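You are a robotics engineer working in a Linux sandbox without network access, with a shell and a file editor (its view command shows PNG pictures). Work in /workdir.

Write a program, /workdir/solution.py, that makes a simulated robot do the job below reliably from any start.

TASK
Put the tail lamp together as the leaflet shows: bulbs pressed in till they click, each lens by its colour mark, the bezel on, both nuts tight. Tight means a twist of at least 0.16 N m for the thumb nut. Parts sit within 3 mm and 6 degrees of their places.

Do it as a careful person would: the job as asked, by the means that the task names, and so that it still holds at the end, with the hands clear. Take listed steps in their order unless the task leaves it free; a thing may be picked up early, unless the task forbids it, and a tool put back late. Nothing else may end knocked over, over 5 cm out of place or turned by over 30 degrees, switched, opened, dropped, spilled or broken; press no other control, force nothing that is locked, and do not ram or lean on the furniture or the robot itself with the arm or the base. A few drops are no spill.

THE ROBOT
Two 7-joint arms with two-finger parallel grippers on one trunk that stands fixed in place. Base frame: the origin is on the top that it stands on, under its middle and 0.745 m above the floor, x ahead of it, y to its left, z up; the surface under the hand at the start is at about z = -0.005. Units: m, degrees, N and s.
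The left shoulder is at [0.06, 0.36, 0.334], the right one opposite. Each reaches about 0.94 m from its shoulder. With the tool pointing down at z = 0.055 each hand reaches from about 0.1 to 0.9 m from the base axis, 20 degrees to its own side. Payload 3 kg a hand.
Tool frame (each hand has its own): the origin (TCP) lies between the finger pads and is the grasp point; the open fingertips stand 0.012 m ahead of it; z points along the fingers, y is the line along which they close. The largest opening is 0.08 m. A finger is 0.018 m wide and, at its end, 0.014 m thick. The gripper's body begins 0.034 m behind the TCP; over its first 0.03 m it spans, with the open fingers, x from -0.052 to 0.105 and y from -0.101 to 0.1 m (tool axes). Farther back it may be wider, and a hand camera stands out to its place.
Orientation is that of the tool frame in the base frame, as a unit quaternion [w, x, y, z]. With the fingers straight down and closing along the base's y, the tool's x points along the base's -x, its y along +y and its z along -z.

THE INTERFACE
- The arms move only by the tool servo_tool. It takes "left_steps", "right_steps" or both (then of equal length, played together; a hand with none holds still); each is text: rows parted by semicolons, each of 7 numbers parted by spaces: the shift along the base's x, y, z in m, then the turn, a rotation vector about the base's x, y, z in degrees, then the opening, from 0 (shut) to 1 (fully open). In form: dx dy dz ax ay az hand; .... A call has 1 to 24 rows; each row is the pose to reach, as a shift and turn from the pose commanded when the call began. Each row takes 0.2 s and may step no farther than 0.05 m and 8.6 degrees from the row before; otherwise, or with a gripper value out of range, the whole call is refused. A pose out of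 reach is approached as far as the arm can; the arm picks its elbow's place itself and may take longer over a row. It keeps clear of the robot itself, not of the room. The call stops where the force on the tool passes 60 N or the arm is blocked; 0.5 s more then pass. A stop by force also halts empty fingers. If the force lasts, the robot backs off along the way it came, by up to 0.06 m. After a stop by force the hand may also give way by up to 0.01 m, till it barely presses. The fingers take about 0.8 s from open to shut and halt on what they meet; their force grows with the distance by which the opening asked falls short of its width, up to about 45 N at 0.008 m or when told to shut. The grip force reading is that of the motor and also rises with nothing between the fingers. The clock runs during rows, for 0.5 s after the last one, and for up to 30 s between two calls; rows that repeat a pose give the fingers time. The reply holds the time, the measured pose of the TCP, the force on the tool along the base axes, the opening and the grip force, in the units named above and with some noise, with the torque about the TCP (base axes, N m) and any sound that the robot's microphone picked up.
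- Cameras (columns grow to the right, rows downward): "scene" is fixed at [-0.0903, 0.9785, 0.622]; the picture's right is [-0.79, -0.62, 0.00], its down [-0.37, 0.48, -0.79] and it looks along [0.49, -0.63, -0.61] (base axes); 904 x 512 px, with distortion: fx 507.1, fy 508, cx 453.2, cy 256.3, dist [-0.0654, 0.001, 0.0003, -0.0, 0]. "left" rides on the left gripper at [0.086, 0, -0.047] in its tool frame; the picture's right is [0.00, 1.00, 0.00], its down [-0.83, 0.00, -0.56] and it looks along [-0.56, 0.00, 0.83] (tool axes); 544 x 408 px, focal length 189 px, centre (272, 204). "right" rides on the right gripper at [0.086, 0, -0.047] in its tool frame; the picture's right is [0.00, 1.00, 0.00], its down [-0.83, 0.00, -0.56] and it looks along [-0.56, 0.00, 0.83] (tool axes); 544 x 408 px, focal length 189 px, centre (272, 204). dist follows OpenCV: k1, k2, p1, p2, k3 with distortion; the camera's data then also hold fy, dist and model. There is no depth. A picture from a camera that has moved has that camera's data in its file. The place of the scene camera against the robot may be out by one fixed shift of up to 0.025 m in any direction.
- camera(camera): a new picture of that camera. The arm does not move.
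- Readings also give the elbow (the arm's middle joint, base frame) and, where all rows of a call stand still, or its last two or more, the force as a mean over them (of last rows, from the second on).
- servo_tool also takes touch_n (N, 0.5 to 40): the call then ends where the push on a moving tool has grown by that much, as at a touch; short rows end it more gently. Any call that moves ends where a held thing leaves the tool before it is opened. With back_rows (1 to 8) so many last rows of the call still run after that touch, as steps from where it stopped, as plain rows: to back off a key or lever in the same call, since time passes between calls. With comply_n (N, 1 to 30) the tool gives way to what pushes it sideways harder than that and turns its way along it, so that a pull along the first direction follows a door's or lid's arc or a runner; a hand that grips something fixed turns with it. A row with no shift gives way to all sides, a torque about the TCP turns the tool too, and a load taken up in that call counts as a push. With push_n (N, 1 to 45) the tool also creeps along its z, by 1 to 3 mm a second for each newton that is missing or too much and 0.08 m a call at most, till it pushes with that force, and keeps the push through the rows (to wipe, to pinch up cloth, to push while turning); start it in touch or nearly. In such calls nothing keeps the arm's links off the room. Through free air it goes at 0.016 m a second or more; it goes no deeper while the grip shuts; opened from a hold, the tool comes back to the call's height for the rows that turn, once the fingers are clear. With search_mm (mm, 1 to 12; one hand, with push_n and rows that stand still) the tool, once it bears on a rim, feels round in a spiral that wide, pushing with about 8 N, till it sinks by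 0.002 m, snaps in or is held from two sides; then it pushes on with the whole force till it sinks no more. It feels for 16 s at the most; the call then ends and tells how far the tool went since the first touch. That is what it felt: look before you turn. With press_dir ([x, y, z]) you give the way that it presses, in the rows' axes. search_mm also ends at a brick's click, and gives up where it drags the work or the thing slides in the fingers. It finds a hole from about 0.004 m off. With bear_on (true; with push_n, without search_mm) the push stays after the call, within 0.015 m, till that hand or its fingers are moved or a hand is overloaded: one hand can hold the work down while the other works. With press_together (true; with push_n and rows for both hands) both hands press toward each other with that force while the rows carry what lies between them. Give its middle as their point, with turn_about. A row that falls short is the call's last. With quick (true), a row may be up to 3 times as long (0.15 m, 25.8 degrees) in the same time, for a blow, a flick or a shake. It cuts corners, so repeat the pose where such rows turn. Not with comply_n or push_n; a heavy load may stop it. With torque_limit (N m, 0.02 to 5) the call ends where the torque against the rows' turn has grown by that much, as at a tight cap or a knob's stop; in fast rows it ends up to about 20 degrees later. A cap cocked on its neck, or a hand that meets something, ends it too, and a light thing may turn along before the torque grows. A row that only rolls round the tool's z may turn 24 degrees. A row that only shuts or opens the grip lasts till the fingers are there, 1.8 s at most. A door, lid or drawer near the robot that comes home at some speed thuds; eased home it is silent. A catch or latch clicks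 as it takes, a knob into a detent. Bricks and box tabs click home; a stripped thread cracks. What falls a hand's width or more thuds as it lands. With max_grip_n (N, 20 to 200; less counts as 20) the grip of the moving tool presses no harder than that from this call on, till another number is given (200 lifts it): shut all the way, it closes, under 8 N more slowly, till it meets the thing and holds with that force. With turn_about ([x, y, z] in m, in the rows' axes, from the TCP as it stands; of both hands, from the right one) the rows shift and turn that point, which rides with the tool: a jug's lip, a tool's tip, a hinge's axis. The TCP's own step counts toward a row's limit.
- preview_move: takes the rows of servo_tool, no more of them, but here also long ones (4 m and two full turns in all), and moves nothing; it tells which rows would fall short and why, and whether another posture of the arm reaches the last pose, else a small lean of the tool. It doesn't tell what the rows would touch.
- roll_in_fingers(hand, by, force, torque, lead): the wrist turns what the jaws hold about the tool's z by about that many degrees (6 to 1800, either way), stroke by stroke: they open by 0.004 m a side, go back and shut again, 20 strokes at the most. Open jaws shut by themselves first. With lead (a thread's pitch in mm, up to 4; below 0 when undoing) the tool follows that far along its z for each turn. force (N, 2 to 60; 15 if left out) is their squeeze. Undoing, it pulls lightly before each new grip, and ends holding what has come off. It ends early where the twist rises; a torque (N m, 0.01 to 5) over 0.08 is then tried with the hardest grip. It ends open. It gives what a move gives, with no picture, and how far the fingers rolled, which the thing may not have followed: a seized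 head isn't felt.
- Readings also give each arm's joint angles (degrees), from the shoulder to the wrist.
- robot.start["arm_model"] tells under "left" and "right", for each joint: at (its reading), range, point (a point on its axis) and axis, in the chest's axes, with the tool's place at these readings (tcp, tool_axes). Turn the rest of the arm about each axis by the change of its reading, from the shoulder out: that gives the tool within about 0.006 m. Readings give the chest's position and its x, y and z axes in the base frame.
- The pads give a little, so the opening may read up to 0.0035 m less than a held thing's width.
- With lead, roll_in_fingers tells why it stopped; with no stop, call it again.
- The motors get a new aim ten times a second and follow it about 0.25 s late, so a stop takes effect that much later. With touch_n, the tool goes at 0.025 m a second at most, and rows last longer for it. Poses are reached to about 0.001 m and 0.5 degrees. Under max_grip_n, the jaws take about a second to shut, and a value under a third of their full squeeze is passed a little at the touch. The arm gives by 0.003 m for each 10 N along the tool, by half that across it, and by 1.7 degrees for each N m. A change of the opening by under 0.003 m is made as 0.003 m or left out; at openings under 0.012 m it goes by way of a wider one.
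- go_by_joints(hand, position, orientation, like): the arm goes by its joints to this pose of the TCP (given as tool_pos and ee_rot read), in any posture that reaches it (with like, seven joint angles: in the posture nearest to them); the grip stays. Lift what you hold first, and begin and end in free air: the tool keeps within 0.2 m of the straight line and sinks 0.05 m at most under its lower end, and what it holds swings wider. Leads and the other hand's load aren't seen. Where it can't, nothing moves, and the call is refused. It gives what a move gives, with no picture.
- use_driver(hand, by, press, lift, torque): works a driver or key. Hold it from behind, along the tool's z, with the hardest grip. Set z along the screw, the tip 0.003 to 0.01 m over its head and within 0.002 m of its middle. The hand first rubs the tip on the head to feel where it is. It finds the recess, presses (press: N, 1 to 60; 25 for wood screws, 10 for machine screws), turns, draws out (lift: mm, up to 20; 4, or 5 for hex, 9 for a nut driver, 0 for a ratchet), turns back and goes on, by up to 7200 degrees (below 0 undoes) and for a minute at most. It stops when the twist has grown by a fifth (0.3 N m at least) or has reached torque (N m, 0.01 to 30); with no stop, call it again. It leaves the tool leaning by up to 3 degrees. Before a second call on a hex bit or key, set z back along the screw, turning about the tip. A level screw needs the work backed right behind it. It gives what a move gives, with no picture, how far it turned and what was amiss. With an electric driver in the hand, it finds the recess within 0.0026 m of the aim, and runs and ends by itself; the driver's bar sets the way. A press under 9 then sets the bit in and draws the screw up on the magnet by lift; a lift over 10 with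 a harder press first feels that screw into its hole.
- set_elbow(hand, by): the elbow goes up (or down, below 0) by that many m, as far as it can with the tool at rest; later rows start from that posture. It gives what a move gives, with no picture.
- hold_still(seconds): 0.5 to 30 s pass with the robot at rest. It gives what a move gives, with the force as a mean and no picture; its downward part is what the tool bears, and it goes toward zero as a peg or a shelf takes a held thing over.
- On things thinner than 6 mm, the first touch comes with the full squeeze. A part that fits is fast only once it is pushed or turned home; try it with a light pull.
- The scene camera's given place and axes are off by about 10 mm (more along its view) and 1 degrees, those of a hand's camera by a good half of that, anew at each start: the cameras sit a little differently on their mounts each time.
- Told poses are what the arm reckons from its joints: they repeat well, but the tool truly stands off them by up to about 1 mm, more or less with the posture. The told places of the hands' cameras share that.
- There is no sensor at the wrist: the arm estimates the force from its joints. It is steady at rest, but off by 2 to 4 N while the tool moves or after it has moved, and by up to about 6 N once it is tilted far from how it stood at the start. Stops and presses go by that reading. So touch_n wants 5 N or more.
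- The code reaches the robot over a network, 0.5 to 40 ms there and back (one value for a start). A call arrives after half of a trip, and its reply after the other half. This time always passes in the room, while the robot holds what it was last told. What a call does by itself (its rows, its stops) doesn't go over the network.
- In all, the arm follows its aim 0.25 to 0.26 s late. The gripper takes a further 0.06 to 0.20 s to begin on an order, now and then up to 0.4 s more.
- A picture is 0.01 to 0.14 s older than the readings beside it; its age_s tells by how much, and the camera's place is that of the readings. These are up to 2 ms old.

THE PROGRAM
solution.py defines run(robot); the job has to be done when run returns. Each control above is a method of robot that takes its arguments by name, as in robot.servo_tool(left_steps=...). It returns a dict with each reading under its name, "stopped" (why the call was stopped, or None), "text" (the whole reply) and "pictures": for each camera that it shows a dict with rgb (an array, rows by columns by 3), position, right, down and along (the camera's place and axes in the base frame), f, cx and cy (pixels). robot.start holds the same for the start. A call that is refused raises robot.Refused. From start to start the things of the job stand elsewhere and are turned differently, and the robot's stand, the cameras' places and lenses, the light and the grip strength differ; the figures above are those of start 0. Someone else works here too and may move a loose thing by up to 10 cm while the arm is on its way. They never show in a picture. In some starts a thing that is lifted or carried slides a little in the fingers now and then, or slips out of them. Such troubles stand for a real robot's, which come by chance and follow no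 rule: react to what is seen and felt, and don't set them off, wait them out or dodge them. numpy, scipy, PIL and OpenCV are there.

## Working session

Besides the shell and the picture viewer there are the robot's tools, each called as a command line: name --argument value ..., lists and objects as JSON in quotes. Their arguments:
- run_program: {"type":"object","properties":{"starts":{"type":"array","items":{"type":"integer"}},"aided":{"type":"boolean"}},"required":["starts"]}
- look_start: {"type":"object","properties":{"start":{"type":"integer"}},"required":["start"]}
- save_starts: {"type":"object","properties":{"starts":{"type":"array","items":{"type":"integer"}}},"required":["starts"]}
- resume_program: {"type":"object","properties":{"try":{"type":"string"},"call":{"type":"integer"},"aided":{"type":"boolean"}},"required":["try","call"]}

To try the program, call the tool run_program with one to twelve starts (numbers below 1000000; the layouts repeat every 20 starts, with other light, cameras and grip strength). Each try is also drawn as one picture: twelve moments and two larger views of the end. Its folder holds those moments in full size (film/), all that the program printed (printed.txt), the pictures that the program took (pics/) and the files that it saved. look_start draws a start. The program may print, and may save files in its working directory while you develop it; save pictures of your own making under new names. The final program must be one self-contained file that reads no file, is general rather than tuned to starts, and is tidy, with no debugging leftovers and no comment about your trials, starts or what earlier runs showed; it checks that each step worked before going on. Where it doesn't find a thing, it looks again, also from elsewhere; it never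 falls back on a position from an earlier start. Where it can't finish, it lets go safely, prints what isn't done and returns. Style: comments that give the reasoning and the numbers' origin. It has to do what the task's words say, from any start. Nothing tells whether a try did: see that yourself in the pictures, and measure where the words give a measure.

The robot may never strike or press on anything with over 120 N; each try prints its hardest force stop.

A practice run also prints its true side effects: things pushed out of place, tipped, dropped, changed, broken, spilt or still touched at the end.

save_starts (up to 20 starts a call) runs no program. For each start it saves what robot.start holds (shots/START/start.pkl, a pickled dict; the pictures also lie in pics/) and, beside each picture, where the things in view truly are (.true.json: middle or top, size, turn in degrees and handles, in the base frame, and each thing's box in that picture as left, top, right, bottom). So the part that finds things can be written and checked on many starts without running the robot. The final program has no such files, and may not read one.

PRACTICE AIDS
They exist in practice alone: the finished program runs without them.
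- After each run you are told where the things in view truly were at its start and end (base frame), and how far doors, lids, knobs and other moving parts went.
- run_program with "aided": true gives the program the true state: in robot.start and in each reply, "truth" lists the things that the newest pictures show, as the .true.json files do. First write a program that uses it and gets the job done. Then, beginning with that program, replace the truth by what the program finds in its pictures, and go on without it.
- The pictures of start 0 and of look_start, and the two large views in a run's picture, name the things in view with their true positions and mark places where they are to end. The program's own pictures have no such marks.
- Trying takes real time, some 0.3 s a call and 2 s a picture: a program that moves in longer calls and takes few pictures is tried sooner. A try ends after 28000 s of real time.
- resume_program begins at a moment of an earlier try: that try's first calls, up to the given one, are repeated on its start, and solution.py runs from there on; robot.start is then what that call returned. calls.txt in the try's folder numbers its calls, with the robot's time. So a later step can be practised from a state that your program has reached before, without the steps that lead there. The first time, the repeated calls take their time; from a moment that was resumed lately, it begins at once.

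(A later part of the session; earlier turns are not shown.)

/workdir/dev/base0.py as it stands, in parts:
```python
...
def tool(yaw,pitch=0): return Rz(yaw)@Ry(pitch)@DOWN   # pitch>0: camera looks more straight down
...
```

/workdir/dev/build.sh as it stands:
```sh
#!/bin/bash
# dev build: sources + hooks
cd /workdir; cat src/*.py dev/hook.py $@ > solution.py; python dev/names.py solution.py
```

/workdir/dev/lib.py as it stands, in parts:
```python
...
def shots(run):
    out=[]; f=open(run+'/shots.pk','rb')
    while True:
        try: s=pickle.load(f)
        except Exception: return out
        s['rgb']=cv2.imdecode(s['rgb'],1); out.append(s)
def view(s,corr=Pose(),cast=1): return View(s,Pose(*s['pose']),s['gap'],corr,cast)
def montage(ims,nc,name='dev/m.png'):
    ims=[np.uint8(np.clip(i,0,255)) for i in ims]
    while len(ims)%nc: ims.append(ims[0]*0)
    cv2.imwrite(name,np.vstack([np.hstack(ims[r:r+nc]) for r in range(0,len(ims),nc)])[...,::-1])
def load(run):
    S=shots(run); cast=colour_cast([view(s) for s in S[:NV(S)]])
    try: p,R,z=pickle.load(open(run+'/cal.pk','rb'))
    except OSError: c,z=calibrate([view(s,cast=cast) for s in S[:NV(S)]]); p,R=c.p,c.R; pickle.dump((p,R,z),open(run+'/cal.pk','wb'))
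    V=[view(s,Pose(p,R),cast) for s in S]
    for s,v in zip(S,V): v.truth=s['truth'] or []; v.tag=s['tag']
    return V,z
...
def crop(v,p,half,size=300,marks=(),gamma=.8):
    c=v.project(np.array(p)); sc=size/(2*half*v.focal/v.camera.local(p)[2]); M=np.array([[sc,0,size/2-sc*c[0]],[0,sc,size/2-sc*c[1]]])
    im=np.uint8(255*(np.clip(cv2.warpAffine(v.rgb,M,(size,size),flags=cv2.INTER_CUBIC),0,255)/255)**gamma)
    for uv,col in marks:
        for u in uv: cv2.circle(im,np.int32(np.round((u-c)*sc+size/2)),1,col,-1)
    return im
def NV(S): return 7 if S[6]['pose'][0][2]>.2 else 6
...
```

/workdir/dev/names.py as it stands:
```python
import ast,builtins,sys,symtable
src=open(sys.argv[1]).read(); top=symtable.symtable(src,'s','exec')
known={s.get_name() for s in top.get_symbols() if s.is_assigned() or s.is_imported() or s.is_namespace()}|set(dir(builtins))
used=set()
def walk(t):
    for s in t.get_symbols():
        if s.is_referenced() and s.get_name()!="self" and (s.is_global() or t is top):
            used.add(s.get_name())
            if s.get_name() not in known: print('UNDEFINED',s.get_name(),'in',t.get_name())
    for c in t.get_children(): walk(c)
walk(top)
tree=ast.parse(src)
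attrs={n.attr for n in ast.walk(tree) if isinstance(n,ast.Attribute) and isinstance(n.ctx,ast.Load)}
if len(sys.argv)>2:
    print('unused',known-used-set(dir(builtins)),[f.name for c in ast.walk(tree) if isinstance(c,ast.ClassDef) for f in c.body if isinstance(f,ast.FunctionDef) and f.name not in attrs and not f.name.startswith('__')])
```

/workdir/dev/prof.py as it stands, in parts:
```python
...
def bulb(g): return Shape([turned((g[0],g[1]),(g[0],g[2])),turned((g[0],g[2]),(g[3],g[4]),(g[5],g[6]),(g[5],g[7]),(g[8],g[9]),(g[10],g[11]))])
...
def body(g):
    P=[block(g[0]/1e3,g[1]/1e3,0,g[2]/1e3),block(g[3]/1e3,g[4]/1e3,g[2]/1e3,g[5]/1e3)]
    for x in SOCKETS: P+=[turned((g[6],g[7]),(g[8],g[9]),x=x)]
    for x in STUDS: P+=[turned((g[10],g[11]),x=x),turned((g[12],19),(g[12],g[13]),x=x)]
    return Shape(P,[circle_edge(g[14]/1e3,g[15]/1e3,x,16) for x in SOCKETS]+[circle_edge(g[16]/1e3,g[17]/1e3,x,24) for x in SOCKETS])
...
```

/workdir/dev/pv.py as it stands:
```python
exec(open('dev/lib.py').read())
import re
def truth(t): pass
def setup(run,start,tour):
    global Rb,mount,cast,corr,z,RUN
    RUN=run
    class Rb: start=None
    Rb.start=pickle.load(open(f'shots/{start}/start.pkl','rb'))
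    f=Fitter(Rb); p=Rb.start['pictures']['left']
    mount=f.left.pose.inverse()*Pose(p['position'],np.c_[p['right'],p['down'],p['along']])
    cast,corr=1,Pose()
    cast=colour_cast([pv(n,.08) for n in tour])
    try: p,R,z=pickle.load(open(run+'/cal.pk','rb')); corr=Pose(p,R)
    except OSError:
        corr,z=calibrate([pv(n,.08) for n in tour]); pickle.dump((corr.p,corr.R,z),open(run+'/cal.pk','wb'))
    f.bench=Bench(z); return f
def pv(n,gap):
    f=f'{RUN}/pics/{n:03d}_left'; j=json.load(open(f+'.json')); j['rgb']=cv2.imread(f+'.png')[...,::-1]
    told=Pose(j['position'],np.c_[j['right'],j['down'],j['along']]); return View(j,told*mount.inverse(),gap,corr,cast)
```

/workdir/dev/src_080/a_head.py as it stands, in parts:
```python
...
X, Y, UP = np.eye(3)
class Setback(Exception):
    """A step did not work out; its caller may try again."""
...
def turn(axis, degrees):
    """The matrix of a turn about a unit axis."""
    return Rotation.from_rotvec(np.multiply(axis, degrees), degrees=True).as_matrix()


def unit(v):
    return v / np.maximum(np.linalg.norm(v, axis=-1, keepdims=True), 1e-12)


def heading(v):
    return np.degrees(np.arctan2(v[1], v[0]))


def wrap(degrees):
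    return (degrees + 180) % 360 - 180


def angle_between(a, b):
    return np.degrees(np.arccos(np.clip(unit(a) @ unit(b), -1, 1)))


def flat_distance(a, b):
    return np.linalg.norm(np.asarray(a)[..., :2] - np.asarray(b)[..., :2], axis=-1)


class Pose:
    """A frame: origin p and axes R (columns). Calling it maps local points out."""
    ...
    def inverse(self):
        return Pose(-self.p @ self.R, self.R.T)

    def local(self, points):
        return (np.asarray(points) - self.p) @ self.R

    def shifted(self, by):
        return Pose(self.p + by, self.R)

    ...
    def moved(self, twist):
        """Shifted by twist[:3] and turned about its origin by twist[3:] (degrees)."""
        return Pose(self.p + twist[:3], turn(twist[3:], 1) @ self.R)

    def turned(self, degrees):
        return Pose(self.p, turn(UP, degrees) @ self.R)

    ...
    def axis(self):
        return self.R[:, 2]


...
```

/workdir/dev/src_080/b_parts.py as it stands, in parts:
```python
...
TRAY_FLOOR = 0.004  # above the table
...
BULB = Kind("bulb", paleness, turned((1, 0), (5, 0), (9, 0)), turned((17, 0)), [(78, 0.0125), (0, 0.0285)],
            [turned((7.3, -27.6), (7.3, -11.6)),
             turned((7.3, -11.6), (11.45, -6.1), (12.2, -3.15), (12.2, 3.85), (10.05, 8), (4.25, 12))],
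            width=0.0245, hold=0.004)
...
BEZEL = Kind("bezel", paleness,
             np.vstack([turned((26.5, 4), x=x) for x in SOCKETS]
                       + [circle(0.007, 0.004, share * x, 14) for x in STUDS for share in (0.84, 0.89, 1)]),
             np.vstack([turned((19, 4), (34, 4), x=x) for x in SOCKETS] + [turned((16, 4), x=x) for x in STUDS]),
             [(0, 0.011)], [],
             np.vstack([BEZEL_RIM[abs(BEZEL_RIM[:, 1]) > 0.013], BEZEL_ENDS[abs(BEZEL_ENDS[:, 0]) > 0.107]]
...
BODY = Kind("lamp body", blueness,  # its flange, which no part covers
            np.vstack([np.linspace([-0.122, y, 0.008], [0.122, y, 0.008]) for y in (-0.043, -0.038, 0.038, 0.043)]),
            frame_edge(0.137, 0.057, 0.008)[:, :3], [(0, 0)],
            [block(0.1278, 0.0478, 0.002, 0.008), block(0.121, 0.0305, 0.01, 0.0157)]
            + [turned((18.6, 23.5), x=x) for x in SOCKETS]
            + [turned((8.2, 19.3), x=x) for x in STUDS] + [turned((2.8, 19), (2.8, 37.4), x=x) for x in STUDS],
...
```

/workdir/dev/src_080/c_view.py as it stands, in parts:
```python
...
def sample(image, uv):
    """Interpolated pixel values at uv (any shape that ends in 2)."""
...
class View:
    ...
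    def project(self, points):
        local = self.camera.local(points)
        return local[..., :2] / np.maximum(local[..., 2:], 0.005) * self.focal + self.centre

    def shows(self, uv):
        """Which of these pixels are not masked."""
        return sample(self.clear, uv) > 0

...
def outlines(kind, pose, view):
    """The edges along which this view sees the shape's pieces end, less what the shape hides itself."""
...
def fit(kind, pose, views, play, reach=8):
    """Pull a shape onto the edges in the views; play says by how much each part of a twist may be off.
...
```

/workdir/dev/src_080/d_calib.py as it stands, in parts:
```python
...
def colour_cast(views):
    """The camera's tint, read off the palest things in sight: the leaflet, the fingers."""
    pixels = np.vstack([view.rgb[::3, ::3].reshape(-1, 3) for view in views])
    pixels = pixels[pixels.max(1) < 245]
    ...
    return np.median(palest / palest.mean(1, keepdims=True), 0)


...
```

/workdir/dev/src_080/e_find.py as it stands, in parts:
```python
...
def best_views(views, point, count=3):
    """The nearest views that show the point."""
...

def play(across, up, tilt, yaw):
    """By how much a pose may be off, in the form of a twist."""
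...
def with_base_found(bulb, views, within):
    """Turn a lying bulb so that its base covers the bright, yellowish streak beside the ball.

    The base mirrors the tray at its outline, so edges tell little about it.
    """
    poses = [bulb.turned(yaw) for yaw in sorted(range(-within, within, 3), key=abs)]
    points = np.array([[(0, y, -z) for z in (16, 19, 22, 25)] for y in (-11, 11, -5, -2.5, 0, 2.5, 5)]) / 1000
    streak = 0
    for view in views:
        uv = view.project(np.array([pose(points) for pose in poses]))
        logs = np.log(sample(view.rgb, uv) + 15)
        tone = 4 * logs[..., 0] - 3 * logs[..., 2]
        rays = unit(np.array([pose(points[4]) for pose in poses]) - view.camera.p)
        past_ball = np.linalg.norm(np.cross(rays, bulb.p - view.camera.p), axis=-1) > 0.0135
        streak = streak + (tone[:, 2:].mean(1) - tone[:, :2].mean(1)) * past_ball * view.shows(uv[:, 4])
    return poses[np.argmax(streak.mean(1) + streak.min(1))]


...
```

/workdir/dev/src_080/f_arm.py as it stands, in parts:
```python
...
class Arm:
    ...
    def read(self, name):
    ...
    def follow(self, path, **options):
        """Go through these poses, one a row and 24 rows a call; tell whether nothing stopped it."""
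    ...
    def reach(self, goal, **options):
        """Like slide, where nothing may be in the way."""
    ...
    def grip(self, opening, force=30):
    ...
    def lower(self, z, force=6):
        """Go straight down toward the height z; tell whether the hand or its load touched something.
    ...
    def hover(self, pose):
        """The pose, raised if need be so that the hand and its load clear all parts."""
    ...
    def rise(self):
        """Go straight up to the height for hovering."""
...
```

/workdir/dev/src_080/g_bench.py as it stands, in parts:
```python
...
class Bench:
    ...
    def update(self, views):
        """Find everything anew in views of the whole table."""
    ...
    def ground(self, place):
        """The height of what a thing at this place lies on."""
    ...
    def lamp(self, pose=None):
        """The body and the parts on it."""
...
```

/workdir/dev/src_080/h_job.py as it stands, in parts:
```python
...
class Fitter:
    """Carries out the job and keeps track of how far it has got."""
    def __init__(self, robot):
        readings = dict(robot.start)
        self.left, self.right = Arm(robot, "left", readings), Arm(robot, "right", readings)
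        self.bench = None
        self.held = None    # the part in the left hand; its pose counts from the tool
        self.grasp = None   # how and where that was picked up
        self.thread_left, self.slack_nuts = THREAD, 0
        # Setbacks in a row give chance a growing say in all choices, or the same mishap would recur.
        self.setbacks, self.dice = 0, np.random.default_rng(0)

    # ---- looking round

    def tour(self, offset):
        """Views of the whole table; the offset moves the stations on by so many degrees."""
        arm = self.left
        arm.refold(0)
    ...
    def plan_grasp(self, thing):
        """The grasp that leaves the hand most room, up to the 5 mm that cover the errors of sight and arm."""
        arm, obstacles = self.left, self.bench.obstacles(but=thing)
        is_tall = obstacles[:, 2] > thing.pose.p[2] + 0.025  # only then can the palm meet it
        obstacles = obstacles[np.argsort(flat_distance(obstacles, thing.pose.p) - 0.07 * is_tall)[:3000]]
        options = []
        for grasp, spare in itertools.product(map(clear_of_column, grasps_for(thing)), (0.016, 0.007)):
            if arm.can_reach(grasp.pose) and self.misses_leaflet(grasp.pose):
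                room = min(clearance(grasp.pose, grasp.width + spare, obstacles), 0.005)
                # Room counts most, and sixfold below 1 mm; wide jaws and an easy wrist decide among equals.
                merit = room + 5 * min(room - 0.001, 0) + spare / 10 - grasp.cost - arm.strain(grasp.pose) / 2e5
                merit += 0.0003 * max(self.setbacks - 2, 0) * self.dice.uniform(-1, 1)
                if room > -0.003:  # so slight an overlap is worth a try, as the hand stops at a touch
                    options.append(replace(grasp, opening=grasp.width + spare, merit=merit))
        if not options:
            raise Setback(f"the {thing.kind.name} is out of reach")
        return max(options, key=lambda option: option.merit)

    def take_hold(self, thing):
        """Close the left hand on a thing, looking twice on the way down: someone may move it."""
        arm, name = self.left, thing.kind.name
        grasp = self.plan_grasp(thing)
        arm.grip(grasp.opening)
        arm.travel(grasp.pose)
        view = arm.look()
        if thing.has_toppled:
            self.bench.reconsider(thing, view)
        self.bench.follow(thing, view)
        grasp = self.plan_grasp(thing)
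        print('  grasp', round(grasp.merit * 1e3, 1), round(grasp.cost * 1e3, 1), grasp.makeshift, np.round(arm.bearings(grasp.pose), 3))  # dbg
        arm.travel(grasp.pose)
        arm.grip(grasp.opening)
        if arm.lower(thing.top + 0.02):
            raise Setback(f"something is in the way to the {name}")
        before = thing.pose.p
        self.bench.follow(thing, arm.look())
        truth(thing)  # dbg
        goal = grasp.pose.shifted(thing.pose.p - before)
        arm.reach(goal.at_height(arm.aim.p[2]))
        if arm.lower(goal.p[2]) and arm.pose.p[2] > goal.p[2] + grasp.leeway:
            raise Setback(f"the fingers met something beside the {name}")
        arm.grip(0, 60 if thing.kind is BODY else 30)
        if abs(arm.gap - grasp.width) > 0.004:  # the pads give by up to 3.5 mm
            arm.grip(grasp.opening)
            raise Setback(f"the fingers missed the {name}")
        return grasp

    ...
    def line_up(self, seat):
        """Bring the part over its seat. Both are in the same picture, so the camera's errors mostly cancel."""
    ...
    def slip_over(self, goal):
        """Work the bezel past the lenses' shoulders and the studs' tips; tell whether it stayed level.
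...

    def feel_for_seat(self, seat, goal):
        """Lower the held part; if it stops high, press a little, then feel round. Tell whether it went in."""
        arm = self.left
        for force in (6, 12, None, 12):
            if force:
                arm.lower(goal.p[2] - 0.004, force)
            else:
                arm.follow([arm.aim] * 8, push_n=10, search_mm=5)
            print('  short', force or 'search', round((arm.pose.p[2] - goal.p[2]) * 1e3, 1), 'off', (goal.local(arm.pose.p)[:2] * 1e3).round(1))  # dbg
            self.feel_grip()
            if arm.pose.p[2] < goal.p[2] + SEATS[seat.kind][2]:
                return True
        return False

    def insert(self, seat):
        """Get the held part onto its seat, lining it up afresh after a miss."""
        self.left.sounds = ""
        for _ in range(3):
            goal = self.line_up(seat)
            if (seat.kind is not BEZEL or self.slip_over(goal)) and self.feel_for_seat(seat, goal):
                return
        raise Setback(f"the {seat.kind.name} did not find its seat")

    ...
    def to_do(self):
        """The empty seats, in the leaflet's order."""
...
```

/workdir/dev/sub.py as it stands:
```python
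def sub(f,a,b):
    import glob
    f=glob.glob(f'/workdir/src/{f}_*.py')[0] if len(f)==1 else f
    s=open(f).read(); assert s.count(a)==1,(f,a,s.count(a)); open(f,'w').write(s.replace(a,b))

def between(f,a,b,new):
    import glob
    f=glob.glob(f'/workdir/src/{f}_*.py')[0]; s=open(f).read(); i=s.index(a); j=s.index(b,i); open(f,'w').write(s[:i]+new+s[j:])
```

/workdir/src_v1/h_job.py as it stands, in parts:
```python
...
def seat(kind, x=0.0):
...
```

View /workdir/dev/m.png

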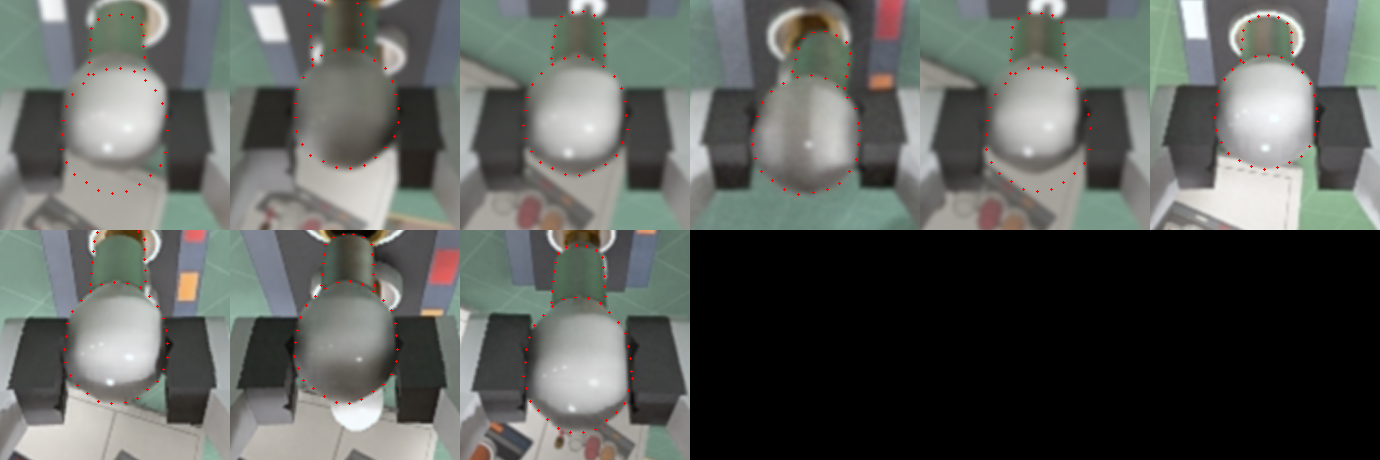

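```bash
cd /workdir && cat > dev/t13.py <<'EOF'
exec(open('dev/pv.py').read())
D=pickle.load(open('dev/heldbulbs.pk','rb')); slack=play(.001,.002,6,1)
f=setup('runs/081_start344',344,(8,12,15,19,22,26,29))
def see(view,held,enough,ways):
    kind=BULB
    pose, support = fit(kind, view.tool * held, [view], slack)
    for way in np.diag(play(0.003, 0.003, 4, 4))[ways]:
        if support < enough:
            starts = [view.tool * (view.tool.inverse() * pose).moved(step * way) for step in range(-3, 4)]
            pose, support = max((fit(kind, start, [view], slack) for start in starts), key=lambda found: found[1])
    return view.tool.inverse()*pose,support
def items():
    for run,k,vals,s,p,R,cast in D:
        if abs(vals[4])<35: yield run,k,vals,view(dict(s,rgb=cv2.imdecode(s['rgb'],1)),Pose(p,R),cast)
    for k,n in ((0,168),(1,171),(3,274),(4,277),(6,306),(7,309)): yield 'runs/344',k,[0]*6,pv(n,.0235)
for enough,ways in ((.8,[2,3,0,4]*2),(.8,[2,3,0]*2),(.8,[2,3]*2)):
    print('---',enough,ways); res=[]; last=None
    for run,k,vals,v in items():
        h=last[2] if last and last[:2]==(run,k-1) else Pose(BULB.hold * UP, turn(Y, 180))
        h,s1=see(v,h,enough,ways); last=(run,k,h); ax=np.degrees(h.axis[:2])
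        res.append((vals[0],s1,*(ax-vals[4:6]),*ax))
        if np.linalg.norm(ax-vals[4:6])>3 or s1<.7 or abs(ax[0])>5: print(run[5:],k,round(s1,2),vals,(h.p*1e3).round(1),ax.round(1))
    print(np.percentile(res,(0,1,5,50,95,99,100),axis=0).T.round(2)[[1,4]])
EOF
time python dev/t13.py
```

```text
--- 0.8 [2, 3, 0, 4, 2, 3, 0, 4]
047_start209 25 0.7 [0.66, 1.3, -0.3, 8.4, -12.6, -1.1] [ 2.  -0.3  7.9] [-16.7  -1.2]
047_start209 26 0.79 [0.76, 1.8, 0.4, 8.6, -12.2, 0.4] [3.5 0.5 7.7] [-8.7  0.9]
047_start209 39 0.81 [0.62, -0.3, 1.0, 4.9, -10.0, 2.2] [0.1 0.2 8. ] [-0.8  0.8]
051_start211 9 0.81 [0.72, 0.1, 0.3, 3.6, -5.4, 0.5] [-0.3  0.1  3.8] [ 1.8 -0.6]
051_start211 10 0.75 [0.7, -0.1, 0.4, 3.5, 0.5, -0.6] [-4.5  0.9  4. ] [-12.7   0.7]
051_start211 45 0.84 [0.64, -0.3, 0.5, 3.0, 0.4, -5.8] [-0.3  0.3  3. ] [  0.  -10.1]
052_start209 51 0.86 [0.59, -0.1, 0.7, 4.9, -8.8, 1.9] [-0.7 -0.1  8.7] [0.8 0.5]
056_start308 34 0.7 [0.68, 0.4, 0.3, 3.6, 1.0, 2.3] [1.7 0.6 2.8] [2.4 2.9]
071_start311 25 0.9 [0.67, 1.3, -0.1, 7.5, -4.9, -0.8] [0.6 0.2 8.7] [ 1.1 -0.2]
072_start311 10 0.88 [0.57, 1.2, 0.2, 6.5, -9.7, -0.4] [1.3 0.3 9.3] [-2.6 -0. ]
072_start312 31 0.82 [0.63, 0.9, -0.1, 6.3, -8.3, -1.1] [0.8 0.2 8.6] [-1.6  0.2]
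072_start312 32 0.87 [0.7, 1.2, 0.4, 8.7, -7.6, 0.7] [0.8 0.3 8.8] [-1.9  0.7]
076_start332 16 0.81 [0.74, -0.1, 0.7, 4.5, -6.0, -0.6] [0.6 0.7 4.1] [ 1.4 -0.2]
344 0 0.91 [0, 0, 0, 0, 0, 0] [-1.4 -0.1  3.6] [-2.4 14.2]
344 1 0.84 [0, 0, 0, 0, 0, 0] [-1.2 -0.3  3.6] [-1.9 13.9]
344 4 0.65 [0, 0, 0, 0, 0, 0] [ 0.2 -0.2  4.8] [1.  1.5]
344 6 0.69 [0, 0, 0, 0, 0, 0] [4.1 0.9 9.1] [-10.9 -11. ]
344 7 0.62 [0, 0, 0, 0, 0, 0] [3.  1.1 8.7] [ -4.5 -10.6]
[[  0.62   0.7    0.78   0.87   0.93   0.95   0.95]
 [-16.73  -4.55  -2.63  -0.35   1.21   2.23   2.83]]
--- 0.8 [2, 3, 0, 2, 3, 0]
047_start209 25 0.69 [0.66, 1.3, -0.3, 8.4, -12.6, -1.1] [ 2.  -0.3  7.9] [-16.8  -1.3]
047_start209 26 0.8 [0.76, 1.8, 0.4, 8.6, -12.2, 0.4] [2.3 0.5 8.4] [-11.4   0.7]
047_start209 39 0.81 [0.62, -0.3, 1.0, 4.9, -10.0, 2.2] [0.1 0.2 8. ] [-0.8  0.8]
051_start211 9 0.8 [0.72, 0.1, 0.3, 3.6, -5.4, 0.5] [-0.5  0.1  3.9] [ 1.1 -0.6]
051_start211 10 0.69 [0.7, -0.1, 0.4, 3.5, 0.5, -0.6] [ 0.2 -0.8  2.8] [-0.5 -3.4]
051_start211 45 0.84 [0.64, -0.3, 0.5, 3.0, 0.4, -5.8] [-0.3  0.3  3. ] [  0.  -10.1]
052_start209 51 0.86 [0.59, -0.1, 0.7, 4.9, -8.8, 1.9] [-0.7 -0.1  8.7] [0.8 0.5]
056_start308 34 0.71 [0.68, 0.4, 0.3, 3.6, 1.0, 2.3] [2.4 1.2 2.6] [4.  4.3]
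071_start311 25 0.9 [0.67, 1.3, -0.1, 7.5, -4.9, -0.8] [0.6 0.2 8.7] [ 1.1 -0.2]
072_start311 10 0.87 [0.57, 1.2, 0.2, 6.5, -9.7, -0.4] [0.9 0.3 9.6] [-3.3 -0. ]
072_start312 31 0.82 [0.63, 0.9, -0.1, 6.3, -8.3, -1.1] [0.8 0.2 8.6] [-1.6  0.2]
072_start312 32 0.87 [0.7, 1.2, 0.4, 8.7, -7.6, 0.7] [0.8 0.3 8.8] [-1.9  0.7]
076_start332 16 0.81 [0.74, -0.1, 0.7, 4.5, -6.0, -0.6] [0.6 0.7 4.1] [ 1.4 -0.2]
344 0 0.91 [0, 0, 0, 0, 0, 0] [-1.4 -0.1  3.6] [-2.4 14.2]
344 1 0.84 [0, 0, 0, 0, 0, 0] [-1.2 -0.3  3.6] [-1.9 13.9]
344 4 0.64 [0, 0, 0, 0, 0, 0] [-0.1 -0.2  4.9] [0.4 1.4]
344 6 0.58 [0, 0, 0, 0, 0, 0] [-2.4 -0.7  7.6] [17.7 -9.8]
344 7 0.69 [0, 0, 0, 0, 0, 0] [-1.4 -0.4  7.3] [ 22.8 -11.1]
[[  0.58   0.7    0.78   0.87   0.93   0.95   0.95]
 [-16.8   -4.53  -2.45  -0.35   1.23   2.36  22.78]]
--- 0.8 [2, 3, 2, 3]
047_start209 25 0.7 [0.66, 1.3, -0.3, 8.4, -12.6, -1.1] [ 2.  -0.2  7.9] [-16.7  -0.9]
047_start209 26 0.78 [0.76, 1.8, 0.4, 8.6, -12.2, 0.4] [2.3 0.5 8.4] [-11.3   0.8]
047_start209 39 0.81 [0.62, -0.3, 1.0, 4.9, -10.0, 2.2] [0.1 0.2 8. ] [-0.8  0.8]
051_start211 9 0.81 [0.72, 0.1, 0.3, 3.6, -5.4, 0.5] [-0.7  0.1  4.1] [ 1.  -0.8]
051_start211 45 0.84 [0.64, -0.3, 0.5, 3.0, 0.4, -5.8] [-0.3  0.3  3. ] [  0.  -10.1]
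052_start209 51 0.86 [0.59, -0.1, 0.7, 4.9, -8.8, 1.9] [-0.7 -0.1  8.7] [0.8 0.5]
056_start308 34 0.7 [0.68, 0.4, 0.3, 3.6, 1.0, 2.3] [1.5 0.4 2.9] [2.6 2.4]
071_start311 25 0.9 [0.67, 1.3, -0.1, 7.5, -4.9, -0.8] [0.6 0.2 8.7] [ 1.1 -0.2]
072_start311 10 0.87 [0.57, 1.2, 0.2, 6.5, -9.7, -0.4] [1.1 0.3 9.4] [-3.1  0. ]
072_start312 31 0.82 [0.63, 0.9, -0.1, 6.3, -8.3, -1.1] [0.8 0.2 8.6] [-1.6  0.2]
072_start312 32 0.87 [0.7, 1.2, 0.4, 8.7, -7.6, 0.7] [0.8 0.3 8.8] [-1.9  0.7]
076_start332 16 0.81 [0.74, -0.1, 0.7, 4.5, -6.0, -0.6] [0.6 0.7 4.1] [ 1.4 -0.2]
344 0 0.91 [0, 0, 0, 0, 0, 0] [-1.4 -0.1  3.6] [-2.4 14.2]
344 1 0.84 [0, 0, 0, 0, 0, 0] [-1.2 -0.3  3.6] [-1.9 13.9]
344 4 0.65 [0, 0, 0, 0, 0, 0] [ 0.  -0.2  4.8] [0.5 1.4]
344 6 0.54 [0, 0, 0, 0, 0, 0] [0.9 0.6 5.5] [ 1.2 -9.8]
344 7 0.58 [0, 0, 0, 0, 0, 0] [0.7 1.2 9.9] [ -8.  -10.6]
[[  0.54   0.7    0.78   0.87   0.93   0.95   0.95]
 [-16.67  -4.55  -2.47  -0.34   1.16   2.08   2.83]]
real	0m39.403s
user	0m39.257s
sys	0m0.200s
```

```bash
cd /workdir && cat > dev/e1.py <<'EOF'
exec(open('dev/sub.py').read())
between('g','    def ground(self, place):','    def lamp(self','''    def ground(self, place):
        """The height of what a thing at this place lies on: the table, a tray, or the body's flange or ridge."""
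        floors = ([(tray.pose, tray.kind.inside, TRAY_FLOOR) for tray in self.trays]
                  + [(self.body, step, step[:, 2].max()) for step in BODY.pieces[:2]])
        return self.table + max(height * (abs(pose.local([*place[:2], 0])) < outline.max(0))[:2].all()
                                for pose, outline, height in floors)

''')
between('h',"        # If it isn't where it was, try in turn","                starts = [view.tool",'''        # If it isn't where it was, try in turn each way that it can move between the pads. Of a bulb, the
        # ball alone bears out over half, so its slide and sideways lean are tried unless nearly all of it fits.
        ways = np.diag(play(0.003, 0.003, 4, 4))
        for way, enough in ([(way, 0.8) for way in ways[[2, 3] * 2] if kind is BULB]
                            + [(way, 0.55) for way in ways[[2, 0, 4, 5] * 2]]):
            if support < enough:
''')
EOF
python dev/e1.py
cat > dev/t10.py <<'EOF'
exec(open('dev/pv.py').read())
f=setup('runs/081_start344',344,(8,12,15,19,22,26,29)); b=f.bench
with contextlib.redirect_stdout(None): b.update([pv(n,.08) for n in (8,12,15,19,22,26,29)])
seats=f.to_do(); ims=[]
for m,tour,shots_ in ((1,(200,203,206,209,212,216,219),(294,299)),(2,(323,327,330,333,336,339,342),(348,353)),(2,(362,365,368,371,374,377,380),(386,393))):
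    b.mounted=seats[:m]
    with contextlib.redirect_stdout(None): b.update([pv(n,0 if tour[0]<350 else .04) for n in tour])
    for t in b.loose:
        if t.kind is BULB:
            g=f.plan_grasp(t); print(b.body.local(t.pose.p)*1e3,round(t.tilt),round(heading((b.body.inverse()*t.pose).axis)),'grasp',round(g.merit*1e3,1),round(g.cost*1e3,1),g.makeshift,g.opening,b.body.local(g.pose.p)*1e3,round(heading((b.body.inverse()*g.pose).R[:,0])))
    t=min(b.loose,key=lambda t:flat_distance(t.pose.p,b.body.p))
    for v in best_views(b.views,t.pose.p,2): ims.append(crop(v,t.pose.p,.04,300,[(v.project(t.pose(outlines(BULB,t.pose,v)[:,:3])),(255,0,0))]))
    for n in shots_:
        v=pv(n,.036); b.follow(t,v); g=f.plan_grasp(t); print('   grasp',round(g.merit*1e3,1),round(g.cost*1e3,1),g.makeshift)
        ims.append(crop(v,t.pose.p,.04,300,[(v.project(t.pose(outlines(BULB,t.pose,v)[:,:3])),(255,0,0))]))
montage(ims,4)
EOF
time python dev/t10.py
```

```text
[263.476 291.155  16.589] 78 -144 grasp 4.9 1.2 False 0.0405 [263.476 291.155  20.589] -154
[ 29.286 -13.987  28.274] 78 -39 grasp -2.3 6.6 True 0.0405 [ 29.287 -13.987  38.774] -19
  follow 0.62 [ 1.2 -1.9  0. ]
   grasp -2.5 7.1 True
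  follow 0.52 [0.3 0.  0. ]
   grasp -2.5 7.1 True
[ 25.32  -25.915  28.293] 78 27 grasp -2.2 6.8 True 0.0405 [ 25.32  -25.915  38.793] -3
  follow 0.75 [-0.7 -0.3  0. ]
   grasp -2.5 7.1 True
  follow 0.62 [0.1 0.  0. ]
   grasp -10.6 7.1 True
[ 25.528 -25.161  28.323] 78 23 grasp -2.2 6.8 True 0.0405 [ 25.528 -25.16   38.823] -7
  follow 0.72 [-0.1 -0.1  0. ]
   grasp -2.0 6.6 True
  follow 0.61 [-0.3 -1.1  0. ]
   grasp -1.9 6.6 True
real	0m55.441s
user	0m59.324s
sys	0m1.168s
```

View /workdir/dev/m.png

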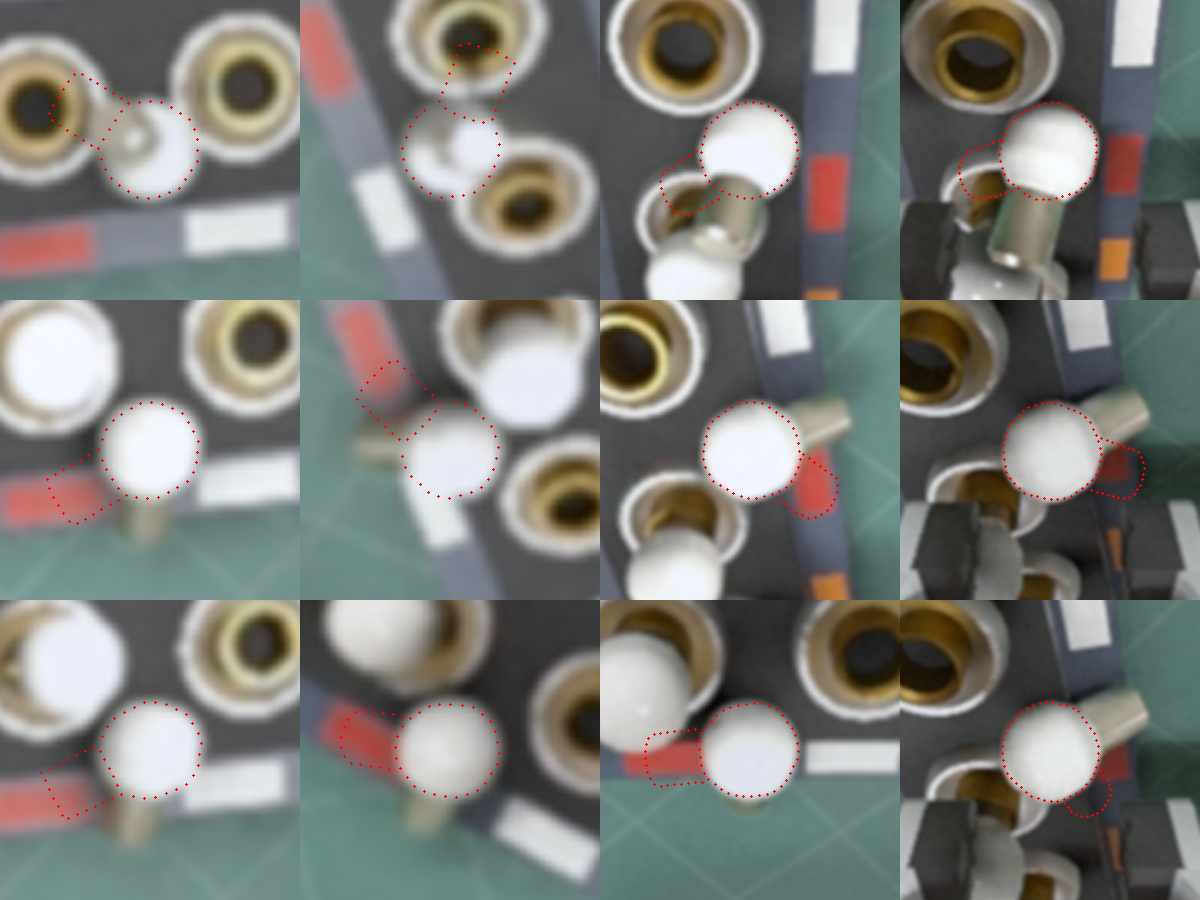

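```bash
cd /workdir && ls -t dev/*.py | head -40 | tr '\n' ' '; grep -l "_insert\|Fitter\.[a-z_]* *=" dev/*.py | head; cat > dev/t14.py <<'EOF'
exec(open('dev/lib.py').read())
import os
out=[]; seen=set()
for f in sorted(glob.glob('runs/*/cal.pk'))[::-1]:
    run=f[:-7]; st=run.split('start')[1]
    if st in seen or not os.path.exists(run+'/shots.pk'): continue
    try: S=shots(run)
    except Exception: continue
    if len(S)<8 or not S[1]['truth'] or NV(S)!=7: continue
    seen.add(st); cast=colour_cast([view(s) for s in S[:7]]); p,R,z=pickle.load(open(f,'rb'))
    keep=[dict(s,rgb=cv2.imencode('.png',s['rgb'])[1]) for i,s in enumerate(S[:60]) if i<7 or (s['pose'][0][2]<.13 and s['gap']>.029 and s['gap']<.045)]
    out.append((run,keep,p,R,z,cast))
pickle.dump(out,open('dev/lying.pk','wb')); print(len(out),[t for t in out[0][1][1]['truth'] if 'bulb' in t['name']][:1])
EOF
time python dev/t14.py
```

```text
dev/t10.py dev/e1.py dev/t13.py dev/t12.py dev/t11.py dev/pv.py dev/pl.py dev/final_080.py dev/t9.py dev/final_075.py dev/pm.py dev/same.py dev/sw.py dev/spots.py dev/cover.py dev/mkb.py dev/t6.py dev/extra.py dev/t4.py dev/tq.py dev/sm.py dev/t8.py dev/t7.py dev/t5x.py dev/restore.py dev/t5.py dev/mk.py dev/bodygrips.py dev/lib.py dev/tloose.py dev/tbez.py dev/t3.py dev/slides.py dev/t.py dev/t2.py dev/sub.py dev/tilts.py dev/x.py dev/t1.py dev/lu2.py 21 [{'name': 'pearl bulb', 'centre': [0.312, 0.625, 0.01], 'size': [0.025, 0.025, 0.041], 'yaw': -135.0, 'tilt': 78, 'foot_top_z': [-0.008, 0.029]}]
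real	0m52.435s
user	0m49.856s
sys	0m1.976s
```

```bash
cd /workdir && head -30 dev/extra.py; head -30 dev/restore.py; cat > dev/t15.py <<'EOF'
exec(open('dev/pv.py').read())
D=pickle.load(open('dev/lying.pk','rb'))
def wbf(bulb, views, within, TONE):
    poses = [bulb.turned(yaw) for yaw in sorted(range(-within, within, 3), key=abs)]
    points = np.array([[(0, y, -z) for z in (16, 19, 22, 25)] for y in (-11, 11, -5, -2.5, 0, 2.5, 5)]) / 1000
    streak = 0
    for view in views:
        uv = view.project(np.array([pose(points) for pose in poses]))
        tone = TONE(np.log(sample(view.rgb, uv) + 15))
        rays = unit(np.array([pose(points[4]) for pose in poses]) - view.camera.p)
        past_ball = np.linalg.norm(np.cross(rays, bulb.p - view.camera.p), axis=-1) > 0.0135
        streak = streak + (tone[:, 2:].mean(1) - tone[:, :2].mean(1)) * past_ball * view.shows(uv[:, 4])
    sc=streak.mean(1) + streak.min(1); i=np.argmax(sc)
    return poses[i], sc[i], max(s for s,p in zip(sc,poses) if angle_between(p.axis,poses[i].axis)>35)
T=[lambda l:4*l[...,0]-3*l[...,2]]+[lambda l,c=c,k=k:l[...,0]-k*abs(l[...,0]-l[...,2]-c) for c,k in ((.2,3),(.25,3),(.3,3),(.25,5))]
res=[]
for run,S,p,R,z,cast in D:
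    V=[view(dict(s,rgb=cv2.imdecode(s['rgb'],1)),Pose(p,R),cast) for s in S[:7]]
    B={tuple(t['centre']):t for s in S[:7] for t in s['truth'] or [] if 'bulb' in t['name'] and t['tilt']>60}
    for t in B.values():
        c=np.array(t['centre']); near=best_views(V,c)
        fits=[fit(BULB.outline,Pose(np.r_[(c+turn(UP,a)@X*.008)[:2],z+.0165],turn(UP,a)@turn(Y,78)),near,play(.002,.0001,.1,1)) for a in range(0,360,30)]
        pose=max(fits,key=lambda f:f[1])[0]; tr=heading(pose.p-c)
        r=[wbf(pose,near,180,tone) for tone in T]
        res.append([(wrap(heading(q.axis)-tr),a,b) for q,a,b in r])
res=np.array(res); print(len(res)); print(np.percentile(abs(res[...,0]),(50,90,100),axis=0)); print(np.percentile(res[...,2]/res[...,1],(50,90,100),axis=0))
f=setup('runs/081_start344',344,(8,12,15,19,22,26,29))
for tour,p in (((200,203,206,209,212,216,219),[29.3,-14,28.3]),((323,327,330,333,336,339,342),[25.3,-25.9,28.3]),((362,365,368,371,374,377,380),[25.5,-25.2,28.3])):
    V=[pv(n,0 if tour[0]<350 else .04) for n in tour]; body=fit(BODY,Pose([.328,.174,z],turn(UP,51)),V[1:4],play(.003,.0001,.02,1.5))[0]
    pose=body*Pose(np.array(p)/1e3,turn(Y,78))
    print([(round(heading(-(body.inverse()*q).axis)),round(a,2),round(b,2)) for q,a,b in (wbf(pose,best_views(V,pose.p),180,t) for t in T)])
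EOF
time python dev/t15.py
```

```text
# how far past six turns each nut truly went (aided runs), and the twists felt
import sys,glob,re
for d in sorted(sum((glob.glob('/workdir/runs/'+a) for a in sys.argv[1:]),[])):
    y0=None; on=False; pat=''; ang=''; b=''
    def flush():
        global on,pat,ang
        if on: print(d.split('/')[-1],f"true {ang:>4} count {-int(cnt):4} body {b}",pat)
        on=False; pat=''; ang=''
    for l in open(d+'/log.txt'):
        m=re.search(r'truth thumb nut .* yaw (\S+)',l)
        if l.startswith('  stops'): on=True; cnt=l.split()[2]; pat+=l.split()[1]; b=''
        if on and l.startswith('  body') and not b: b=l.split()[1]+'/'+l.strip(' ]\n').split()[-1]
        if m and not on: y0=float(m[1])
        if m and on and not ang: ang=f"{(y0-float(m[1])+180)%360-180:.0f}"
        if l.startswith('=='): flush()
    flush()

def restore(robot,count):
    robot.start=dict(robot.start,arm_model={'left': {'at': [-87.2, -20.24, -1.58, 144.54, -0.64, 55.69, -88.28], 'range': [[-164.0, 164.0], [-99.0, 99.0], [-164.0, 164.0], [6.0, 174.0], [-164.0, 164.0], [-33.0, 179.0], [-209.0, 119.0]], 'point': [[0.06, 0.36, 0.0], [0.06, 0.36, 0.0], [0.0547, 0.2508, 0.2965], [0.0562, 0.3282, 0.3251], [0.066, 0.6918, 0.1768], [0.066, 0.6918, 0.1768], [0.0686, 0.7798, 0.0698]], 'axis': [[0.0, 0.0, -1.0], [-0.9988, 0.0489, 0.0], [0.0169, 0.3455, -0.9383], [-0.9997, 0.0231, -0.0095], [-0.0244, -0.8257, 0.5636], [-0.9996, 0.0294, -0.0002], [-0.0002, -0.0002, 1.0]], 'slides': [False, False, False, False, False, False, False], 'tcp': [0.0686, 0.7798, -0.0302], 'tool_axes': [[-1.0, -0.0005, -0.0002], [-0.0005, 1.0, 0.0002], [0.0002, 0.0002, -1.0]]}, 'right': {'at': [34.31, 22.93, 5.29, 86.26, -2.16, 70.83, 39.9], 'range': [[-164.0, 164.0], [-99.0, 99.0], [-164.0, 164.0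], [6.0, 174.0], [-164.0, 164.0], [-33.0, 179.0], [-209.0, 119.0]], 'point': [[0.06, -0.36, 0.0], [0.06, -0.36, 0.0], [0.1617, -0.2906, 0.2911], [0.2199, -0.2417, 0.2591], [0.521, 0.006, 0.2114], [0.521, 0.006, 0.2114], [0.5886, 0.0625, 0.1045]], 'axis': [[0.0, 0.0, 1.0], [-0.5637, 0.826, 0.0], [0.3218, 0.2196, 0.921], [-0.6314, 0.7746, 0.0359], [0.725, 0.6061, -0.3271], [-0.6413, 0.7673, 0.0003], [0.0008, 0.0011, -1.0]], 'slides': [False, False, False, False, False, False, False], 'tcp': [0.5887, 0.0626, 0.0045], 'tool_axes': [[-1.0, 0.0001, -0.0008], [0.0001, 1.0, 0.0011], [0.0008, 0.0011, -1.0]]}})
    f=Fitter(robot); f.left.cast=np.array([1.030264139175415, 0.973022997379303, 0.9982465505599976]); f.left.correction=Pose([0.0012144222810572744, 0.003863584486686056, -0.014726862736629511],[[0.9999201291843548, -0.0022873460239220818, 0.01242993564384729], [0.002301129061732564, 0.9999967532466134, -0.0010946694813018791], [-0.012427391399026077, 0.001123184935303068, 0.9999221461686989]]); f.bench=Bench(0.0003930907373628228)
    f.bench.body=Pose([0.283, 0.148, 0.0003930907373628228],[[0.9271838545667874, -0.374606593415912, 0.0], [0.374606593415912, 0.9271838545667874, 0.0], [0.0, 0.0, 1.0]]); f.bench.lens_order=[LENSES[i] for i in [2, 1, 0]]; f.bench.mounted=f.to_do()[:count]
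    return f
56
[[ 4.292  4.292  4.292  4.292  4.178]
 [11.023 11.023 11.023 11.023  9.915]
 [16.848 16.848 16.848 16.848 16.848]]
[[0.08  0.088 0.084 0.081 0.083]
 [0.307 0.308 0.307 0.307 0.301]
 [0.612 0.648 0.615 0.612 0.592]]
[(141, np.float32(2.9), np.float32(2.36)), (54, np.float32(3.62), np.float32(2.9)), (54, np.float32(3.1), np.float32(2.65)), (171, np.float32(2.52), np.float32(2.52)), (171, np.float32(3.41), np.float32(3.37))]
[(-153, np.float32(5.28), np.float32(3.34)), (-90, np.float32(3.34), np.float32(1.58)), (-90, np.float32(3.34), np.float32(2.16)), (-90, np.float32(3.34), np.float32(2.58)), (-90, np.float32(4.59), np.float32(2.64))]
[(-150, np.float32(3.82), np.float32(2.16)), (-99, np.float32(3.64), np.float32(1.37)), (-99, np.float32(3.39), np.float32(1.43)), (-99, np.float32(2.98), np.float32(1.47)), (-99, np.float32(4.68), np.float32(1.92))]
real	0m8.715s
user	0m9.037s
sys	0m0.168s
```

```bash
cd /workdir && cat > dev/e2.py <<'EOF'
exec(open('dev/sub.py').read())
sub('e',"        tone = 4 * logs[..., 0] - 3 * logs[..., 2]\n",
"""        # In pictures of the base, red exceeds blue by a third; brass and the colour marks go far beyond that.
        tone = logs[..., 0] - 3 * abs(logs[..., 0] - logs[..., 2] - 0.3)
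""")
sub('h','''        # Setbacks in a row give chance a growing say in all choices, or the same mishap would recur.
        self.setbacks, self.dice = 0, np.random.default_rng(0)
''','''        self.setbacks, self.dice = 0, np.random.default_rng(0)

    @property
    def boldness(self):
        """Grows with the setbacks in a row and gives chance a say in the choices, or the same mishap would recur."""
        return max(self.setbacks - 2, 0)
''')
sub('h',"0.0003 * max(self.setbacks - 2, 0) *","0.0003 * self.boldness *")
sub('h','''        if arm.lower(goal.p[2]) and arm.pose.p[2] > goal.p[2] + grasp.leeway:
''','''        leeway = grasp.leeway + min(0.001 * self.boldness, 0.008)  # even a grip that is too high shifts the thing
        if arm.lower(goal.p[2]) and arm.pose.p[2] > goal.p[2] + leeway:
''')
sub('h','''    def feel_for_seat(self, seat, goal):''','''    def feel_for_seat(self, seat, goal, may_search):''')
sub('h',"for force in (6, 12, None, 12):","for force in (6, 12, None, 12) if may_search else (6, 12):")
sub('h','''        for _ in range(3):
            goal = self.line_up(seat)
            if (seat.kind is not BEZEL or self.slip_over(goal)) and self.feel_for_seat(seat, goal):
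''','''        for attempt in range(3):
            goal = self.line_up(seat)
            may_search = seat.kind is not BULB or attempt > 0  # rubbed round on a rim, a bulb may swivel in the pads
            if (seat.kind is not BEZEL or self.slip_over(goal)) and self.feel_for_seat(seat, goal, may_search):
''')
EOF
python dev/e2.py; cat > dev/t11.py <<'EOF'
import glob,re,collections
for f in sorted(glob.glob('runs/*/log.txt')):
    if int(f[5:8])<20: continue
    kind=None; g=None
    for l in open(f):
        if l.startswith('=='): kind=l.split()[-1]
        m=re.match(r'#(\d+) t([\d.]+) .*-> \[(.*?)\]',l)
        if m and 'max_gr=30' in l and ' 0] max' in l: g=m
        if m and g and re.search('slipped|has left|left the|out of the f',l): print(f[5:-8],kind,int(m[1])-int(g[1]),round(float(m[2])-float(g[2]),1),g[3],'->',m[3])
EOF
python dev/t11.py
```

```text
025_start10 lens 1 1.5 0.4104 0.4929 0.024 -> 0.4102 0.493 0.115
030_start10 nut 1 1.3 0.3528 -0.1446 0.0111 -> 0.3526 -0.1438 0.0829
030_start5 bulb 1 1.7 0.4059 0.341 0.0124 -> 0.4056 0.3414 0.1155
040_start14 lens 1 1.6 0.4313 0.4509 0.0226 -> 0.4311 0.4509 0.0941
040_start14 nut 1 1.7 0.3632 -0.1827 0.0155 -> 0.3636 -0.1826 0.0827
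044_start203 bezel 39 50.2 0.4369 -0.0784 0.0195 -> 0.367 -0.0866 0.2579
047_start206 lens 1 1.5 0.3809 0.4335 0.0221 -> 0.3806 0.4337 0.1128
047_start208 lens 1 1.4 0.3439 0.7162 0.0178 -> 0.344 0.7161 0.0839
047_start208 lens 1 1.8 0.3443 0.7169 0.0176 -> 0.3441 0.7164 0.1143
047_start209 lens 1 1.4 0.3129 0.5485 0.0231 -> 0.3133 0.548 0.1126
047_start209 bezel 11 18.0 0.3236 -0.0316 0.0166 -> 0.2886 0.4918 0.1198
047_start210 bezel 34 52.9 0.3699 -0.0686 0.0118 -> 0.3649 -0.0744 0.2622
047_start211 bezel 7 13.5 0.3287 -0.2098 0.022 -> 0.1766 0.7349 0.138
051_start209 bezel 1 1.6 0.3249 -0.0343 0.0123 -> 0.3245 -0.0344 0.1005
051_start210 bezel 1 1.6 0.3698 -0.0692 0.0076 -> 0.3707 -0.069 0.0815
052_start210 lens 1 1.5 0.4092 0.6626 0.0186 -> 0.4087 0.6628 0.1085
052_start211 nut 1 1.2 0.3111 -0.2854 0.0208 -> 0.3109 -0.2852 0.0892
052_start211 nut 1 1.2 0.2369 0.3157 0.027 -> 0.2361 0.3153 0.0751
054_start209 None 9 13.6 0.3126 0.2232 0.0211 -> 0.3127 0.2227 0.0248
056_start301 bezel 1 1.4 0.3746 -0.0165 0.0081 -> 0.3748 -0.0163 0.0816
065_start409 bulb 1 1.4 0.3122 0.2224 0.0202 -> 0.3121 0.2233 0.0308
065_start409 bulb 1 1.2 0.3116 0.2226 0.0203 -> 0.3119 0.2225 0.0308
065_start409 bulb 1 1.1 0.3125 0.2236 0.0201 -> 0.3129 0.2228 0.0307
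065_start409 bulb 1 1.1 0.3126 0.2234 0.0199 -> 0.3132 0.2232 0.031
065_start409 bulb 1 1.4 0.3122 0.2227 0.0199 -> 0.3127 0.2226 0.0303
065_start409 bulb 1 1.1 0.3125 0.2233 0.0199 -> 0.3129 0.2233 0.0313
065_start409 bulb 1 1.1 0.3125 0.2235 0.0197 -> 0.3125 0.2234 0.0303
065_start409 bulb 1 1.1 0.3119 0.2231 0.0204 -> 0.3122 0.2234 0.0308
065_start413 bulb 2 4.5 0.3079 0.3639 0.017 -> 0.3084 0.3257 0.0272
065_start413 lens 1 1.5 0.2837 0.7275 0.0197 -> 0.2835 0.7274 0.114
071_start311 nut 1 1.8 0.3117 -0.2831 0.0195 -> 0.3115 -0.2832 0.1151
071_start311 nut 1 1.4 0.2302 0.0098 0.0151 -> 0.2302 0.0098 0.088
071_start312 nut 1 1.5 0.2238 0.3492 0.0145 -> 0.2231 0.3494 0.0722
071_start312 nut 2 2.1 0.2238 0.3492 0.0145 -> 0.2385 0.3483 0.0793
072_start311 nut 11 15.6 0.2363 0.3174 0.0261 -> 0.3326 0.1642 0.1242
073_start319 lens 1 1.6 0.466 0.4648 0.0191 -> 0.4658 0.4647 0.115
074_start309 lens 1 1.5 0.3126 0.6333 0.0239 -> 0.3126 0.6332 0.1131
074_start319 lens 1 1.3 0.4617 0.5495 0.0194 -> 0.4612 0.5497 0.0885
076_start325 lens 1 1.2 0.4611 0.4541 0.0218 -> 0.4608 0.4541 0.0896
```

```bash
cd /workdir && cat > dev/inj_bulb.py <<'EOF'

_insert,_todo=Fitter.insert,Fitter.to_do
def _ins(self,seat):
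    if len(self.bench.mounted)==1+int(self.bench.body.p[0]*1e5)%2 and not hasattr(self,'did'):
        self.did=1; r=np.random.default_rng(int(self.bench.body.p[1]*1e7)); goal=self.line_up(seat)
        off=np.r_[r.choice([-1,1])*r.uniform(.022,.03),r.choice([-1,1])*r.uniform(.008,.02),0]; print('INJECT',off)
        off[0]=abs(off[0])
        self.left.reach(self.left.aim.shifted(self.bench.body.R@off)*Pose(R=turn(X,r.choice([-20,20]))))
        self.left.lower(goal.p[2]); self.left.grip(.05); self.left.rise(); self.left.reach(self.left.hover(goal)); self.held=None
        raise Setback('injected')
    _insert(self,seat)
Fitter.insert=_ins
Fitter.to_do=lambda s:[x for x in _todo(s) if x.kind is BULB]
EOF
bash dev/build.sh dev/inj_bulb.py
```

```text
(no output)
```

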